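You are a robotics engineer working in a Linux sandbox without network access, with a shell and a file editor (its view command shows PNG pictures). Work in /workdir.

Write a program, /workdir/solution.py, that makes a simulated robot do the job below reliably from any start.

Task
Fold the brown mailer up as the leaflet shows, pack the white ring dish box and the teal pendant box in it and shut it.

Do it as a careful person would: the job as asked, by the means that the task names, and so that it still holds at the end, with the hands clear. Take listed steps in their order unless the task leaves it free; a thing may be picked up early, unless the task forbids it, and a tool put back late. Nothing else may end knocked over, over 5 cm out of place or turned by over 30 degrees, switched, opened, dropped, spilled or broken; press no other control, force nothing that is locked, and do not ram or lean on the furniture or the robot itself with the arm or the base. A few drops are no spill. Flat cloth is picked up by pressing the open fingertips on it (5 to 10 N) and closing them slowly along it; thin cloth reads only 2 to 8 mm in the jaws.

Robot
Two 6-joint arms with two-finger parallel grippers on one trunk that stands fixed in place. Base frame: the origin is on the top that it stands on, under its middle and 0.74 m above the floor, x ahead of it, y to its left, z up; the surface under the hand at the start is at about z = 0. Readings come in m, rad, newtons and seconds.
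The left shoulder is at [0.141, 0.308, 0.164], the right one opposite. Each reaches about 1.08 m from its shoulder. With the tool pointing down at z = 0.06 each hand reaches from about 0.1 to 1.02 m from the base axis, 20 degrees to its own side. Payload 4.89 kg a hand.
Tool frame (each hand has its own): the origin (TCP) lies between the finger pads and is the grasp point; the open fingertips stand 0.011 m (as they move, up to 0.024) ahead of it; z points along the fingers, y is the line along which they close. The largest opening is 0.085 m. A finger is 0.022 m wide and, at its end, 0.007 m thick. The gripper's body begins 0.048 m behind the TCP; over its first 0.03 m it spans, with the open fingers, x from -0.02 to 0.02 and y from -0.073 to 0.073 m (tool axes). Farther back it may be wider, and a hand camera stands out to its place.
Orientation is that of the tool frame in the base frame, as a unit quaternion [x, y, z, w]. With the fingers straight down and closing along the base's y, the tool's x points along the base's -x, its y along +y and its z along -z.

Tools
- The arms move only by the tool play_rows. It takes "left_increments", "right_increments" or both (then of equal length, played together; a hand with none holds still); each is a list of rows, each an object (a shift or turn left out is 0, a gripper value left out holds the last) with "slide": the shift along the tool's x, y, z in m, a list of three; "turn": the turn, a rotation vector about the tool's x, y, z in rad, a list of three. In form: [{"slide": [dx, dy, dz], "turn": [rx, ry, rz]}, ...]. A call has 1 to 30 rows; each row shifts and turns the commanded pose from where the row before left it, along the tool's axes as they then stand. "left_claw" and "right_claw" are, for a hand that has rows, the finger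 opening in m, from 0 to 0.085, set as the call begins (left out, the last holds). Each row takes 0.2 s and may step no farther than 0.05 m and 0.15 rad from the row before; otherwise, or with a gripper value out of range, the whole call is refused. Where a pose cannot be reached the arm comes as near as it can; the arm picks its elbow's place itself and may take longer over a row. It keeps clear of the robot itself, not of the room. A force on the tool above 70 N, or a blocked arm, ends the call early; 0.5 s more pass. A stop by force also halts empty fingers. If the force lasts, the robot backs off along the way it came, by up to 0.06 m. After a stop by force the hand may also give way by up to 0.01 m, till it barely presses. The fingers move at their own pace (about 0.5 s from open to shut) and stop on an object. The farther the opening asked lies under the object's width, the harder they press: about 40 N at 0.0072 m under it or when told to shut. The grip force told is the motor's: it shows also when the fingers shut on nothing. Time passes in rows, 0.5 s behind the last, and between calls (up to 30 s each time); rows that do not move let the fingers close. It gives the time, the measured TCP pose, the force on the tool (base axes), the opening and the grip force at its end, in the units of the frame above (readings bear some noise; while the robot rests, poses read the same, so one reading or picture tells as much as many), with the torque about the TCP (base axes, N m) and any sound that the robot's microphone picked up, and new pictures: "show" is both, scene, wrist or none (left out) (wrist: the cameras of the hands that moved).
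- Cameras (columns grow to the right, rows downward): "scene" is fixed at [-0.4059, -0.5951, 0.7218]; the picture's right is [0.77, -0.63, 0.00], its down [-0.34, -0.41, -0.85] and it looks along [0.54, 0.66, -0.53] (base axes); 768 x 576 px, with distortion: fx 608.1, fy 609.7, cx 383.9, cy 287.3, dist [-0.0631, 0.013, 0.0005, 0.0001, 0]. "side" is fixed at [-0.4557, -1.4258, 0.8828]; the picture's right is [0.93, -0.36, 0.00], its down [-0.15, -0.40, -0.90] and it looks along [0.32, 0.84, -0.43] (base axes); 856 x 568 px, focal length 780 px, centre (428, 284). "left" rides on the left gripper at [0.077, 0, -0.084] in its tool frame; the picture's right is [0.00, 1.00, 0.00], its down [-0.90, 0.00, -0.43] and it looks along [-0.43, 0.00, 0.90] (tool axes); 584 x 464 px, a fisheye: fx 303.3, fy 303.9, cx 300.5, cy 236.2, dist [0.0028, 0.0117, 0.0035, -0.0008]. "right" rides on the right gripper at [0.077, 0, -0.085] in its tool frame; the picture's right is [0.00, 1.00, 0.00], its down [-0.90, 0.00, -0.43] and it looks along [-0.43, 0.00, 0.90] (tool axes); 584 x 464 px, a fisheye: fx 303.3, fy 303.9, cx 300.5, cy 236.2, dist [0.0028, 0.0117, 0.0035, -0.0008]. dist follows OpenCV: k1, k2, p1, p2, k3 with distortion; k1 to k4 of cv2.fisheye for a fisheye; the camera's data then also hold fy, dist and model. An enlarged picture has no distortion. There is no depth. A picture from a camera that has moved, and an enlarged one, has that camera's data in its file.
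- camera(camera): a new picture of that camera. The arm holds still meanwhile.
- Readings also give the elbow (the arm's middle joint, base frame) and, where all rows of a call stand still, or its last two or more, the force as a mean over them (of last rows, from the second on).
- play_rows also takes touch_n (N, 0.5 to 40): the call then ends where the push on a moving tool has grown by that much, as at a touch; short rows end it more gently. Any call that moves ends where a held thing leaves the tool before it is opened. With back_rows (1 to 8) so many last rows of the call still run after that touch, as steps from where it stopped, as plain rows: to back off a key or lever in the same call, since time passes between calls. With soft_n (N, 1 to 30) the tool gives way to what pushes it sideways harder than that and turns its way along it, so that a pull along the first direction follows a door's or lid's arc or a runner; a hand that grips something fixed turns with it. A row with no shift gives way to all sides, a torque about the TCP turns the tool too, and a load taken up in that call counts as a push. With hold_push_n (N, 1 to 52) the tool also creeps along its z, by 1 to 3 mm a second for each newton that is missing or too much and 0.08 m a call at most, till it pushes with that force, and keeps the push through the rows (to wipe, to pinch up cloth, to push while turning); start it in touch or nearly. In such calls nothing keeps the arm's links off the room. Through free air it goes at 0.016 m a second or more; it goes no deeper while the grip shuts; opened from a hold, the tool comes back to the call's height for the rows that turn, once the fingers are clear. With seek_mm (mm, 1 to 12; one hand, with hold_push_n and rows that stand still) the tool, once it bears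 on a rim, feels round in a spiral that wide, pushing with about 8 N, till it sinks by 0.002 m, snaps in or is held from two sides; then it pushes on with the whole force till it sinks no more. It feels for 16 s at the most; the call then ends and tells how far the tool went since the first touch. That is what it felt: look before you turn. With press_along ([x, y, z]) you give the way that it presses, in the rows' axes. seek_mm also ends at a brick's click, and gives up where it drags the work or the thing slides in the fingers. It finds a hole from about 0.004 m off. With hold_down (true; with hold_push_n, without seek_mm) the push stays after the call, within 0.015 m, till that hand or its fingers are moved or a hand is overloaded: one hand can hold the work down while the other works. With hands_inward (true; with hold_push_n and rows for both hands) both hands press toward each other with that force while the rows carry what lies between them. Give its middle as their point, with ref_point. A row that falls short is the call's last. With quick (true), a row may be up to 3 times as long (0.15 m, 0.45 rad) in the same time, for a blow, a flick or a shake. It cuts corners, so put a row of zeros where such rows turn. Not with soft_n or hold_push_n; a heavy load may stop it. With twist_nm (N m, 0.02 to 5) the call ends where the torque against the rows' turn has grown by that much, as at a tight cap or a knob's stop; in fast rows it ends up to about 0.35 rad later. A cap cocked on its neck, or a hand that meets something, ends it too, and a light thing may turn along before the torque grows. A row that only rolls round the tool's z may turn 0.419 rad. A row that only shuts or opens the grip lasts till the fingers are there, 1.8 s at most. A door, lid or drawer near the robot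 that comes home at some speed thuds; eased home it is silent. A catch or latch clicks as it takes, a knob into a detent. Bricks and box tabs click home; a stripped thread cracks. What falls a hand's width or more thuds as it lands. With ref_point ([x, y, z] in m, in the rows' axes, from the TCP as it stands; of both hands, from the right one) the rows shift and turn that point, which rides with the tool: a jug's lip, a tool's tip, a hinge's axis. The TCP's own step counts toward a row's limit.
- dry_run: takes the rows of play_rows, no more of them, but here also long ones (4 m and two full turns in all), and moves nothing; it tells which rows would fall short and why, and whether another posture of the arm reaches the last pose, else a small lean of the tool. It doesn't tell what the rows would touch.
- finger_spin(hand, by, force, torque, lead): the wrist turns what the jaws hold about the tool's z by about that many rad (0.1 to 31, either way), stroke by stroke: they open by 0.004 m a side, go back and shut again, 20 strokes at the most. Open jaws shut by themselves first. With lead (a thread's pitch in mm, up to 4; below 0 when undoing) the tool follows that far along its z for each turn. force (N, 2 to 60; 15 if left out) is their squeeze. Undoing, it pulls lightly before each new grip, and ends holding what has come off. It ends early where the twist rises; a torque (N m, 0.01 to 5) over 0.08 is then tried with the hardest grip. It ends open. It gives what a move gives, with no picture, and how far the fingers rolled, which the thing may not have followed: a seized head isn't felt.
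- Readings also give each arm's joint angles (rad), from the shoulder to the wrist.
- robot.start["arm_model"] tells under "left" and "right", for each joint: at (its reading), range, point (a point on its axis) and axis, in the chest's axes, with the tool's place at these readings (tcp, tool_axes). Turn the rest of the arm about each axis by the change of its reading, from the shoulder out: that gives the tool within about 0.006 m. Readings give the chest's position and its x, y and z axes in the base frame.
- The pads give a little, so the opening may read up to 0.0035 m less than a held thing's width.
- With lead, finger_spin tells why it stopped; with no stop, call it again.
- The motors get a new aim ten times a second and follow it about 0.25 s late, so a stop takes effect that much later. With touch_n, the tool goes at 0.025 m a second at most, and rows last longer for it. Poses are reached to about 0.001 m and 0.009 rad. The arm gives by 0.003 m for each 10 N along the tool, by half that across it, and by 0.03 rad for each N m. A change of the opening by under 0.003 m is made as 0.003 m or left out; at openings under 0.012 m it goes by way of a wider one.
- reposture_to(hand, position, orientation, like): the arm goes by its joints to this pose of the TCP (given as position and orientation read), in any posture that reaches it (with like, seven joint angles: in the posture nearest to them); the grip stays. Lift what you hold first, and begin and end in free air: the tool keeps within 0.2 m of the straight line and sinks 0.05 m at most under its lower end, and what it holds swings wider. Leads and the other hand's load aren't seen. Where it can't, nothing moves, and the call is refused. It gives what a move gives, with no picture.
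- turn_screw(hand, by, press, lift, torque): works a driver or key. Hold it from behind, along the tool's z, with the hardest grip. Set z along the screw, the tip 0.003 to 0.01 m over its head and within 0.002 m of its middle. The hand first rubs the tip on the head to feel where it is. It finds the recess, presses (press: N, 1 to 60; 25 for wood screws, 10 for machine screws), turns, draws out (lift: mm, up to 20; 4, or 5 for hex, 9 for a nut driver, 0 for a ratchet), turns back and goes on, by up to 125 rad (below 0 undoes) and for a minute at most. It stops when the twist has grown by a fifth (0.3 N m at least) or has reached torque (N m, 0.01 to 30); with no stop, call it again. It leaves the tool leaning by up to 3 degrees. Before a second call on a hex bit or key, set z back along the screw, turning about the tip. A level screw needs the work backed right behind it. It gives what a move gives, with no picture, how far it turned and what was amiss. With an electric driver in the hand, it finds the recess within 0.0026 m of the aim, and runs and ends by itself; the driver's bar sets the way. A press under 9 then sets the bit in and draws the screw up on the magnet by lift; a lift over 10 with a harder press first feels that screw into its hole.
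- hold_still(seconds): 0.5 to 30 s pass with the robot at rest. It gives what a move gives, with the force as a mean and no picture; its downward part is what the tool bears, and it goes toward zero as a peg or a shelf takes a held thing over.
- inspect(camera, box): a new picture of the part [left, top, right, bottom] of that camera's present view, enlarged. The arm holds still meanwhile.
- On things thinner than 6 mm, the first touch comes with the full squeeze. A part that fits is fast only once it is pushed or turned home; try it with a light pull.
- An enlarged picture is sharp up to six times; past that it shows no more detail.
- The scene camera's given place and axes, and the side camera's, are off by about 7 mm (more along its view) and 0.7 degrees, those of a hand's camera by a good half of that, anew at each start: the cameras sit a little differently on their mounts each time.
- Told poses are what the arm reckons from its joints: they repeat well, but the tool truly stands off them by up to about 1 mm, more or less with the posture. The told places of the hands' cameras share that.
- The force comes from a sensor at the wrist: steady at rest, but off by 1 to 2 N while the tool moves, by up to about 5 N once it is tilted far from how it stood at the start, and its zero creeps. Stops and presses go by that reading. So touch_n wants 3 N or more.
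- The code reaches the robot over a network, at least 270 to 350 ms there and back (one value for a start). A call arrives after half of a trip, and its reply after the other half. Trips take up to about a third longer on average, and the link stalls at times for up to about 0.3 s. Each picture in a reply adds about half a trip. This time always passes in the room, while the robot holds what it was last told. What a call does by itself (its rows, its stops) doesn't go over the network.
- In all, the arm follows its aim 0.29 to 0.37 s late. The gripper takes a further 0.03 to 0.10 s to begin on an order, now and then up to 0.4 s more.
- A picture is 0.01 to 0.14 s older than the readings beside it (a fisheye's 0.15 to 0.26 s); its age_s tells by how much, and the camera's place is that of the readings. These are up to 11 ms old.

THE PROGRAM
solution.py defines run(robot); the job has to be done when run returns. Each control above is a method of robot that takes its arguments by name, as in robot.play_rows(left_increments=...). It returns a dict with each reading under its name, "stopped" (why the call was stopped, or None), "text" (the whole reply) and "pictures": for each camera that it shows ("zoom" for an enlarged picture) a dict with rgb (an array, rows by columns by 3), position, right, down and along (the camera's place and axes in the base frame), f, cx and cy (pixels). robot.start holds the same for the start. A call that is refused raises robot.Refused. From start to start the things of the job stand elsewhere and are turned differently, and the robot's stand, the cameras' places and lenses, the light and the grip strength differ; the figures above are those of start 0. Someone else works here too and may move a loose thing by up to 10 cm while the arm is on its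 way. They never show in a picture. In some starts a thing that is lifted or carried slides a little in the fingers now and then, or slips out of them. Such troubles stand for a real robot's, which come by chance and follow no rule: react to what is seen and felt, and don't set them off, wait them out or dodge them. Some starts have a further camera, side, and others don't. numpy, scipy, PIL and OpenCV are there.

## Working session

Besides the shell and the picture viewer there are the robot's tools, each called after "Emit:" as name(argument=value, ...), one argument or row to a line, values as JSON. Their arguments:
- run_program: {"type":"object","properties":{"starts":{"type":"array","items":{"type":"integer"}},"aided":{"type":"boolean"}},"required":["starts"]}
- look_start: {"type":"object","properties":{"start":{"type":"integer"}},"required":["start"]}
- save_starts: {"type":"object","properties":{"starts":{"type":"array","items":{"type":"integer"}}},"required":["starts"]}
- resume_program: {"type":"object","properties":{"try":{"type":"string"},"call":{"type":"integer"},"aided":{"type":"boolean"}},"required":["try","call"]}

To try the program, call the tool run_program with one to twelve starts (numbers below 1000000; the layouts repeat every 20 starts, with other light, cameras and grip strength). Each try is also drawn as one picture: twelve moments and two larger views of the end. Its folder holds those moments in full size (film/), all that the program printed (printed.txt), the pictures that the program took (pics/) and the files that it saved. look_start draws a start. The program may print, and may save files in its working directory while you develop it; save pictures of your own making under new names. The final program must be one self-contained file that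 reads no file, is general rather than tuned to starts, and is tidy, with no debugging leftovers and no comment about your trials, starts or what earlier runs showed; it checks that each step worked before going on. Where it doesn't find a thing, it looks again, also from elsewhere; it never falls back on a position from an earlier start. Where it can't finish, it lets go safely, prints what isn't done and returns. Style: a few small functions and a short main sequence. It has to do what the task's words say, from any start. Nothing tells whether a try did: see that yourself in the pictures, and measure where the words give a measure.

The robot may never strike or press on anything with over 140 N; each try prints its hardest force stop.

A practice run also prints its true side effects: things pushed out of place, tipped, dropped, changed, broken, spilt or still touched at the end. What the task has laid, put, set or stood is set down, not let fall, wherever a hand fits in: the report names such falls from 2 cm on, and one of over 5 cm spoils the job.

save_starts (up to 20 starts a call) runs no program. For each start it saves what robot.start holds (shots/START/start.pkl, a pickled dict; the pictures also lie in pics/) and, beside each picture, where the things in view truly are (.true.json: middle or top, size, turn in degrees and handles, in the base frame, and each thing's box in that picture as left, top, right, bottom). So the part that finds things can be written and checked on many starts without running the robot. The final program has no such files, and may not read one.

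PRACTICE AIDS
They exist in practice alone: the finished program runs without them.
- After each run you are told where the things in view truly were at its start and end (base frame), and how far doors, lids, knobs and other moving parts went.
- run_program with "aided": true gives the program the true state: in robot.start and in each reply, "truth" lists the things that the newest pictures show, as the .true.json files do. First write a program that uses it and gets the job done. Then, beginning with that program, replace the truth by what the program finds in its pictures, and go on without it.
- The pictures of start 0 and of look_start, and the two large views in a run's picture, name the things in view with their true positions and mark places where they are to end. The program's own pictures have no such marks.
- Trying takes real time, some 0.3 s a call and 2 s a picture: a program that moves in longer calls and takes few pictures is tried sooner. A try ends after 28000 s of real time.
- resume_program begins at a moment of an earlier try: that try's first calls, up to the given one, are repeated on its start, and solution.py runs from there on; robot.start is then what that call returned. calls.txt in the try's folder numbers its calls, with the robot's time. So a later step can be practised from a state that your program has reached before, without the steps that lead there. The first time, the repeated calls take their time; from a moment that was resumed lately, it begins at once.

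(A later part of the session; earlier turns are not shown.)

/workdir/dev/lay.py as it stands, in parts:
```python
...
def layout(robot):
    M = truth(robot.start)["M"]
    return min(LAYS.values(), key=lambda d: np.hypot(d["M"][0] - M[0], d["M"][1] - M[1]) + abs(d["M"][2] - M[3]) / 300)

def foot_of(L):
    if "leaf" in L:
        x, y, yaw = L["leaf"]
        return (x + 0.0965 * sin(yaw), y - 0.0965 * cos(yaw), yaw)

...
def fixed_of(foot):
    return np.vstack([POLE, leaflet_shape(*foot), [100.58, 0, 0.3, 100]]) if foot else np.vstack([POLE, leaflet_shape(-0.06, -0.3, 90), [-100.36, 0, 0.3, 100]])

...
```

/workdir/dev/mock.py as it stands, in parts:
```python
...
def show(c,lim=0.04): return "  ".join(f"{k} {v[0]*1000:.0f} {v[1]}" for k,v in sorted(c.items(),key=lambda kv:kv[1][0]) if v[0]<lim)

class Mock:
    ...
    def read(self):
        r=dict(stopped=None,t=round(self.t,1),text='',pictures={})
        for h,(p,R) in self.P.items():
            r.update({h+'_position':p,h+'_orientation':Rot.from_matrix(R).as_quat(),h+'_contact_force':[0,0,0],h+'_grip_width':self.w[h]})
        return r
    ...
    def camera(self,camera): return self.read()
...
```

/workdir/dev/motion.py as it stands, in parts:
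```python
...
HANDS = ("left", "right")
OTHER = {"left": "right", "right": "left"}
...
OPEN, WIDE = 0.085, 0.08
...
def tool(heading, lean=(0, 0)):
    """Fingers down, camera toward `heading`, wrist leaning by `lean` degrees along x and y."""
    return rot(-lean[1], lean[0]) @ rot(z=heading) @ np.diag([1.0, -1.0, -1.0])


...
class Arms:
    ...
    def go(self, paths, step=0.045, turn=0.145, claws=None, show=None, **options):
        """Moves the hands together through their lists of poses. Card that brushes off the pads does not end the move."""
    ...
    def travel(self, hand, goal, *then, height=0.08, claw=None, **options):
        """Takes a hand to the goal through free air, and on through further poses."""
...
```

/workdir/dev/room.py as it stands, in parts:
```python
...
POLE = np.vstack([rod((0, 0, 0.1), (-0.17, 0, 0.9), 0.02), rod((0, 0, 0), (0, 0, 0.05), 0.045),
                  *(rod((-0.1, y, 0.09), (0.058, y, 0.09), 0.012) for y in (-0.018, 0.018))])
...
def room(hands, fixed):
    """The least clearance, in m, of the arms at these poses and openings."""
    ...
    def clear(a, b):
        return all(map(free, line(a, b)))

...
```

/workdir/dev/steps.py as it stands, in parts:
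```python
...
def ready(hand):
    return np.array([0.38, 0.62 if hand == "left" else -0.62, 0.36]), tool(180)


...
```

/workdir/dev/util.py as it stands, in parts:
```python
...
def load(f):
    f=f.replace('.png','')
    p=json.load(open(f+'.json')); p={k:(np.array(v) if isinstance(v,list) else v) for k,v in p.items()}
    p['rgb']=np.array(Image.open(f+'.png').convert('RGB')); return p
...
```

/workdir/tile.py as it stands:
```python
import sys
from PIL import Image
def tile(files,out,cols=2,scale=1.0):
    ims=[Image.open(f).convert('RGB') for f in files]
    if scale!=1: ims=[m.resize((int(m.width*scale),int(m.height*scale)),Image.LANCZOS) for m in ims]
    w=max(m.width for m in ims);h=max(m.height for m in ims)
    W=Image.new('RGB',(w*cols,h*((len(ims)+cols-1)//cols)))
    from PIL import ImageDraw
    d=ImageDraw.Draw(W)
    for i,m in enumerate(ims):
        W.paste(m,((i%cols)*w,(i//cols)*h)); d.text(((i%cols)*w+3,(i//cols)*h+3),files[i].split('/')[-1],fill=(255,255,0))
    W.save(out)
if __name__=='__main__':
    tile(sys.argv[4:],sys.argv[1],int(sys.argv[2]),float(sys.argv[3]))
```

View /workdir/tmp/a.png

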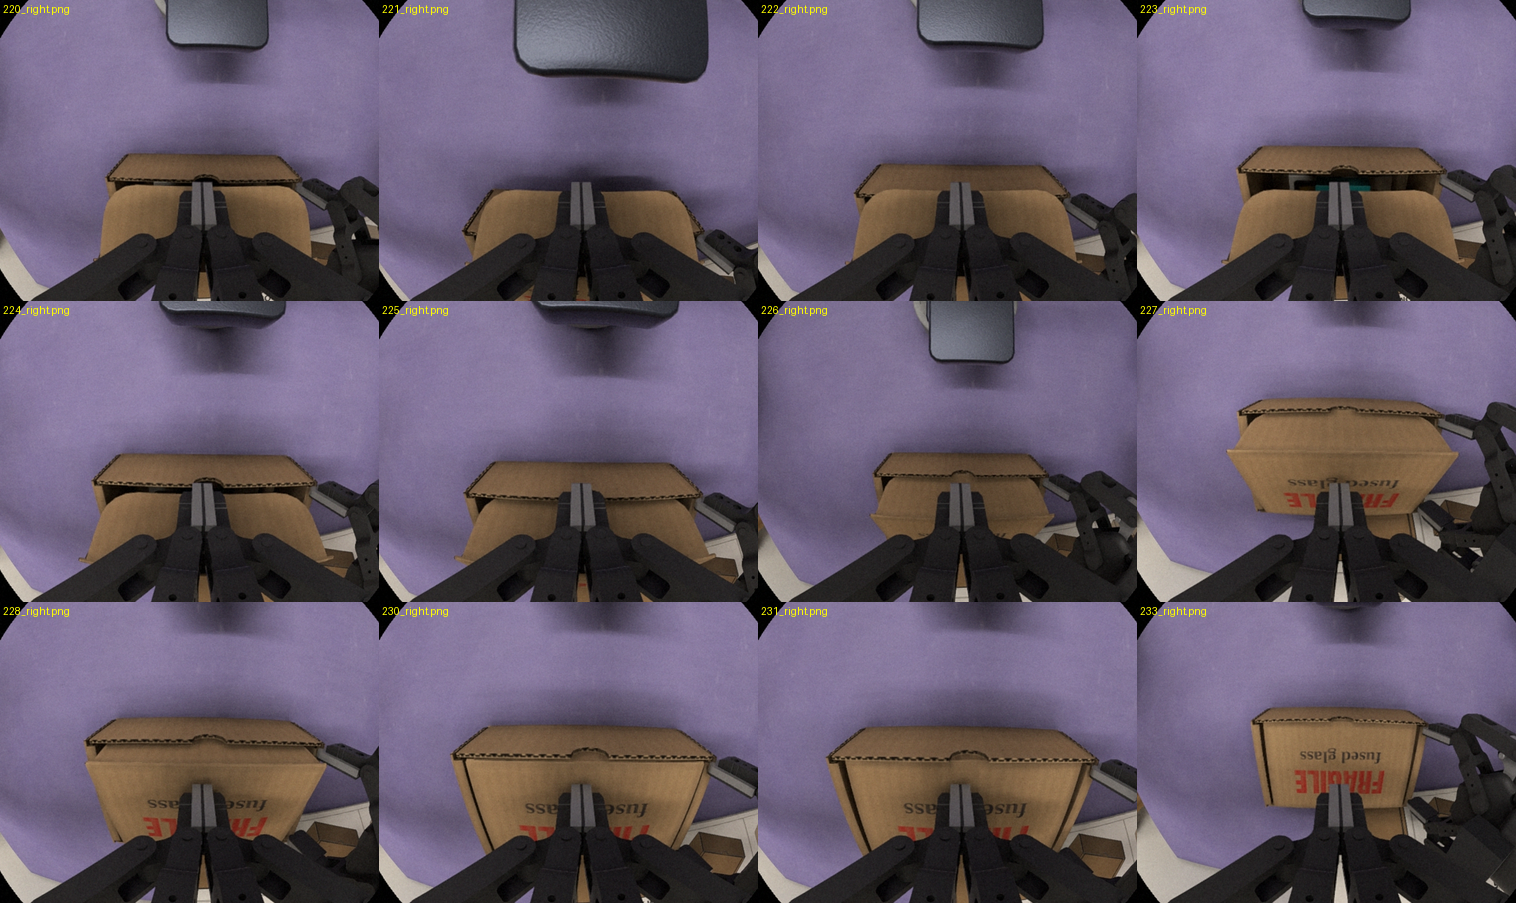

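```bash
cd /workdir
cp dev/steps.py dev/steps_v1.py; python3 tile.py tmp/a.png 5 0.42 $(for i in $(seq 0 19); do ls shots/$i/pics/*scene.png; done); python3 - <<'E'
import json,glob
for i in range(20):
    seen={}
    for f in glob.glob(f'/workdir/shots/{i}/pics/*.true.json'):
        d=json.load(open(f))
        for t in (d if isinstance(d,list) else d.get('things',d)):
            seen[t['name']]=t
    print(i,[(n[:12],t.get('size')) for n,t in seen.items() if not n.startswith('brown mailer ')])
E
```

```text
0 [('brown mailer', [0.176, 0.105, 0.003]), ('white ring d', [0.108, 0.054, 0.02]), ('teal pendant', [0.052, 0.052, 0.018]), ('mailer leafl', [0.42, 0.193, 0.265])]
1 [('brown mailer', [0.176, 0.105, 0.003]), ('white ring d', [0.108, 0.054, 0.02]), ('teal pendant', [0.052, 0.052, 0.018]), ('mailer leafl', [0.42, 0.193, 0.265])]
2 [('brown mailer', [0.176, 0.105, 0.003]), ('white ring d', [0.108, 0.054, 0.02]), ('teal pendant', [0.052, 0.052, 0.018]), ('mailer leafl', [0.42, 0.193, 0.265])]
3 [('brown mailer', [0.176, 0.105, 0.003]), ('white ring d', [0.108, 0.054, 0.02]), ('teal pendant', [0.052, 0.052, 0.018]), ('mailer leafl', [0.42, 0.193, 0.265])]
4 [('brown mailer', [0.176, 0.105, 0.003]), ('white ring d', [0.108, 0.054, 0.02]), ('teal pendant', [0.052, 0.052, 0.018]), ('mailer leafl', [0.42, 0.193, 0.265])]
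5 [('brown mailer', [0.176, 0.105, 0.003]), ('white ring d', [0.108, 0.054, 0.02]), ('teal pendant', [0.052, 0.052, 0.018]), ('mailer leafl', [0.42, 0.193, 0.265])]
6 [('brown mailer', [0.176, 0.105, 0.003]), ('white ring d', [0.108, 0.054, 0.02]), ('teal pendant', [0.052, 0.052, 0.018]), ('mailer leafl', [0.42, 0.193, 0.265])]
7 [('brown mailer', [0.176, 0.105, 0.003]), ('white ring d', [0.108, 0.054, 0.02]), ('teal pendant', [0.052, 0.052, 0.018])]
8 [('brown mailer', [0.176, 0.105, 0.003]), ('white ring d', [0.108, 0.054, 0.02]), ('teal pendant', [0.052, 0.052, 0.018])]
9 [('brown mailer', [0.176, 0.105, 0.003]), ('white ring d', [0.108, 0.054, 0.02]), ('teal pendant', [0.052, 0.052, 0.018]), ('mailer leafl', [0.42, 0.193, 0.265])]
10 [('brown mailer', [0.176, 0.105, 0.003]), ('white ring d', [0.108, 0.054, 0.02]), ('teal pendant', [0.052, 0.052, 0.018])]
11 [('brown mailer', [0.176, 0.105, 0.003]), ('white ring d', [0.108, 0.054, 0.02]), ('teal pendant', [0.052, 0.052, 0.018]), ('mailer leafl', [0.42, 0.193, 0.265])]
12 [('brown mailer', [0.176, 0.105, 0.003]), ('white ring d', [0.108, 0.054, 0.02]), ('teal pendant', [0.052, 0.052, 0.018]), ('mailer leafl', [0.42, 0.193, 0.265])]
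13 [('brown mailer', [0.176, 0.105, 0.003]), ('white ring d', [0.108, 0.054, 0.02]), ('teal pendant', [0.052, 0.052, 0.018])]
14 [('brown mailer', [0.176, 0.105, 0.003]), ('white ring d', [0.108, 0.054, 0.02]), ('teal pendant', [0.052, 0.052, 0.018]), ('mailer leafl', [0.42, 0.193, 0.265])]
15 [('brown mailer', [0.176, 0.105, 0.003]), ('white ring d', [0.108, 0.054, 0.02]), ('teal pendant', [0.052, 0.052, 0.018]), ('mailer leafl', [0.42, 0.193, 0.265])]
16 [('brown mailer', [0.176, 0.105, 0.003]), ('white ring d', [0.108, 0.054, 0.02]), ('teal pendant', [0.052, 0.052, 0.018]), ('mailer leafl', [0.42, 0.193, 0.265])]
17 [('brown mailer', [0.176, 0.105, 0.003]), ('white ring d', [0.108, 0.054, 0.02]), ('teal pendant', [0.052, 0.052, 0.018])]
18 [('brown mailer', [0.176, 0.105, 0.003]), ('white ring d', [0.108, 0.054, 0.02]), ('teal pendant', [0.052, 0.052, 0.018]), ('mailer leafl', [0.42, 0.193, 0.265])]
19 [('brown mailer', [0.176, 0.105, 0.003]), ('white ring d', [0.108, 0.054, 0.02]), ('teal pendant', [0.052, 0.052, 0.018]), ('mailer leafl', [0.42, 0.193, 0.265])]
```

View /workdir/tmp/a.png

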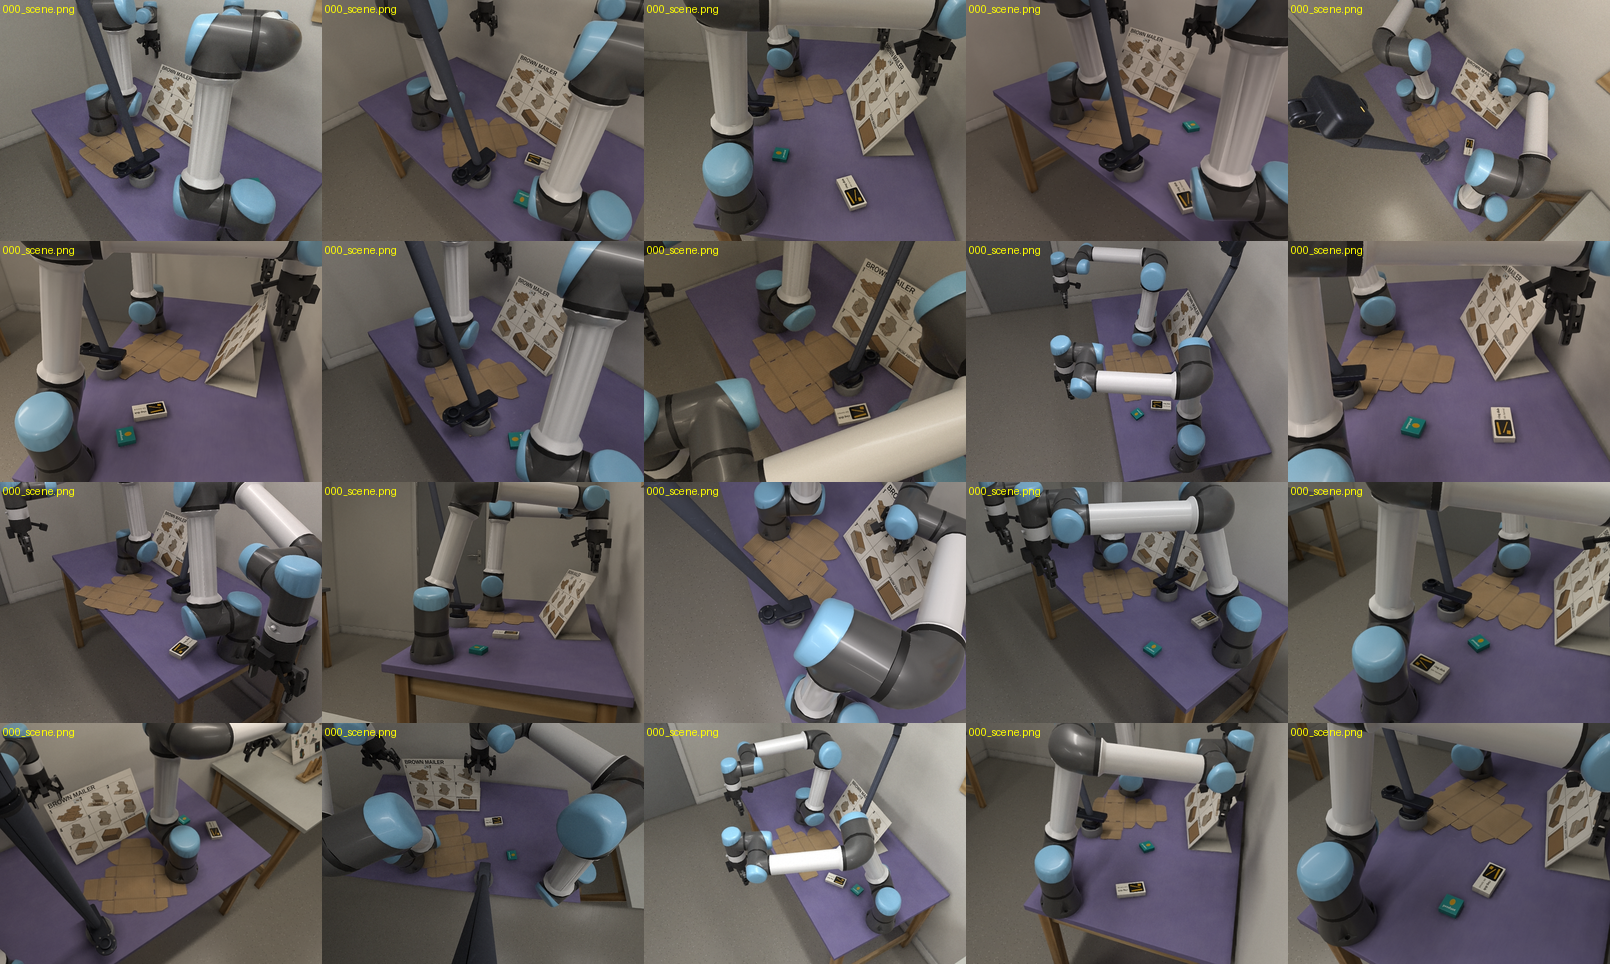

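```bash
cd /workdir && cat dev/m1.py dev/m6.py dev/util.py; cat > dev/e13.py <<'E'

def mirrored(hand, x, y, z, heading, lean=(0, 0)):
    s = 1 if hand == "left" else -1
    return np.array([x, s * y, z]), tool(s * heading, (lean[0], s * lean[1]))

SURVEY = ((0.38, 0.62, 0.36, 180), (0.3, 0.72, 0.36, 110), (0.4, 0.3, 0.36, 60), (0.17, 0.12, 0.36, 60), (0.3, 0.15, 0.36, 180))

def main(arms, robot):
    L = layout(robot); foot = foot_of(L)
    arms.fixed = fixed_of(foot)
    arms.go({h: [(np.r_[arms.aim[h][0][:2], 0.38], arms.aim[h][1])] for h in HANDS})
    shots = []
    for spot in SURVEY:
        arms.go({h: [mirrored(h, *spot)] for h in HANDS}, show="wrist")
        shots.append(arms.last)
    M = L["M"]
    for h in HANDS:
        arms.travel(OTHER[h], ready(OTHER[h]), height=0.3)
        for z, heading in ((0.2, 60), (0.1, 120), (0.2, 200)):
            poses = [(np.array([M[0] + dx, M[1] + dy, z]), mirrored(h, 0, 0, 0, heading)[1]) for dx, dy in sorted(product(np.arange(-0.2, 0.21, 0.04), repeat=2), key=np.linalg.norm)]
            pose = next(p for p in poses if room({h: (p, OPEN)}, arms.fixed) > 0.035)
            arms.travel(h, pose, height=0.1, show="wrist")
            shots.append(arms.last)
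            shots.append(robot.camera(camera=h))
    pickle.dump(shots, open("shots.pkl", "wb"))
E
./mk motion card room cam dbg steps lay e13; cat > /tmp/m.py <<'E'
import sys; sys.path.insert(0,'/workdir/dev')
from m1 import *
exec(open('/workdir/dev/e13.py').read())
for spot in SURVEY:
    P={h:mirrored(h,*spot) for h in HANDS}
    print(spot, round(room({h:(P[h],OPEN) for h in HANDS},POLE),3), show(clear(P,{h:OPEN for h in HANDS}),0.06))
E
python3 /tmp/m.py
```

```text
import sys,time; sys.path.insert(0,'/workdir/dev')
from mock import *
exec(open('/workdir/dev/steps.py').read())
exec(open('/workdir/dev/lay.py').read())
say=note=snap=lambda *a,**k:None
def setup(s,**k):
    L=LAYS[s]; foot=foot_of(L)
    arms=Arms(Mock({h:ready(h) for h in HANDS},leaflet(*L['leaf']) if foot else None,**k)); arms.fixed=fixed_of(foot)
    return arms,Frame(*L['M'],1 if L['M'][1]>0 else -1),foot
if __name__=='__main__':
    for s in map(int,sys.argv[1:]):
      try:
        t0=time.time()
        arms,fr,foot=setup(s,lim=0.011); th=arms.fixed
        it=iter([fr]+[moved(fr,first_place(fr,foot))]*3); locate=lambda *a:next(it); note=lambda *a:print('  ',*a) if len(a)>3 else 0
        print(s); fr=to_station(arms,fr.side,foot); overfold_walls(arms,moved(fr,fr.place-[0.013,0,0]))
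        print('   t',round(arms.robot.t),round(time.time()-t0))
      except Failed as e: print('   FAILED',e)
"""m6.py TRY CALL eN start : mock a resumed main"""
from m1 import *
exec(open('/workdir/dev/dbg.py').read().split('class Spy')[0].replace('def note','def _note'))
t,n,e,s=sys.argv[1],int(sys.argv[2]),sys.argv[3],int(sys.argv[1].split('start')[1])%20
L=pickle.load(open(f'/workdir/runs/{t}/log.pkl','rb'))[n]
exec(open(f'/workdir/dev/{e}.py').read())
M=truth(L['r']).get('M')
locate=lambda arms,side: Frame(M[0],M[1],M[3],side)
lay=LAYS[s]; mk=Mock(L['aim'],leaflet(*lay['leaf']) if 'leaf' in lay else None,lim=0.015)
mk.w={h:L['r'][h+'_grip_width'] for h in HANDS}; mk.start=mk.read()
main(Arms(mk),mk); print('t',round(mk.t),'calls',mk.n)
import numpy as np, cv2, json, pickle, glob
from PIL import Image
exec(open('/workdir/dev/cam.py').read())
np.set_printoptions(precision=4, suppress=True, linewidth=200)
def load(f):
    f=f.replace('.png','')
    p=json.load(open(f+'.json')); p={k:(np.array(v) if isinstance(v,list) else v) for k,v in p.items()}
    p['rgb']=np.array(Image.open(f+'.png').convert('RGB')); return p
def rect(pic,o,ex,ey,xr,yr,res,grid=0.01,gain=1.3):
    xs=np.arange(xr[0],xr[1],res);ys=np.arange(yr[1],yr[0],-res)
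    X,Y=np.meshgrid(xs,ys)
    P=np.asarray(o)+X[...,None]*np.asarray(ex)+Y[...,None]*np.asarray(ey)
    uv,ok=project(pic,P)
    im=cv2.remap(pic['rgb'],uv[...,0].astype('f'),uv[...,1].astype('f'),cv2.INTER_CUBIC)
    im=np.clip(im*gain,0,255).astype('uint8');im[~ok]=0
    if grid:
        ov=im.copy()
        for i in range(int(np.ceil(xr[0]/grid)),int(xr[1]/grid)+1):
            u=int(round((i*grid-xr[0])/res)); cv2.line(ov,(u,0),(u,len(ys)),(0,255,0) if i%5==0 else (0,160,255),1)
            if i%5==0: cv2.putText(im,str(round(i*grid*1000)),(u+2,12),0,0.45,(255,255,0),1); cv2.putText(ov,str(round(i*grid*1000)),(u+2,12),0,0.45,(255,255,0),1)
        for i in range(int(np.ceil(yr[0]/grid)),int(yr[1]/grid)+1):
            v=int(round((yr[1]-i*grid)/res)); cv2.line(ov,(0,v),(len(xs),v),(0,255,0) if i%5==0 else (0,160,255),1)
            if i%5==0: cv2.putText(im,str(round(i*grid*1000)),(2,v-2),0,0.45,(255,255,0),1); cv2.putText(ov,str(round(i*grid*1000)),(2,v-2),0,0.45,(255,255,0),1)
        im=cv2.addWeighted(im,0.72,ov,0.28,0)
    return im
def save(im,f='/workdir/tmp/a.png'): Image.fromarray(im).save(f)
def lastrun(k=-1): return sorted(glob.glob('/workdir/runs/*'))[k]
(0.38, 0.62, 0.36, 180) 0.187 
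(0.3, 0.72, 0.36, 110) 0.056 l q7 33   r q7 33 
(0.4, 0.3, 0.36, 60) 0.095 l q7 53   r q7 53 
(0.17, 0.12, 0.36, 60) 0.128 
(0.3, 0.15, 0.36, 180) 0.151 
```

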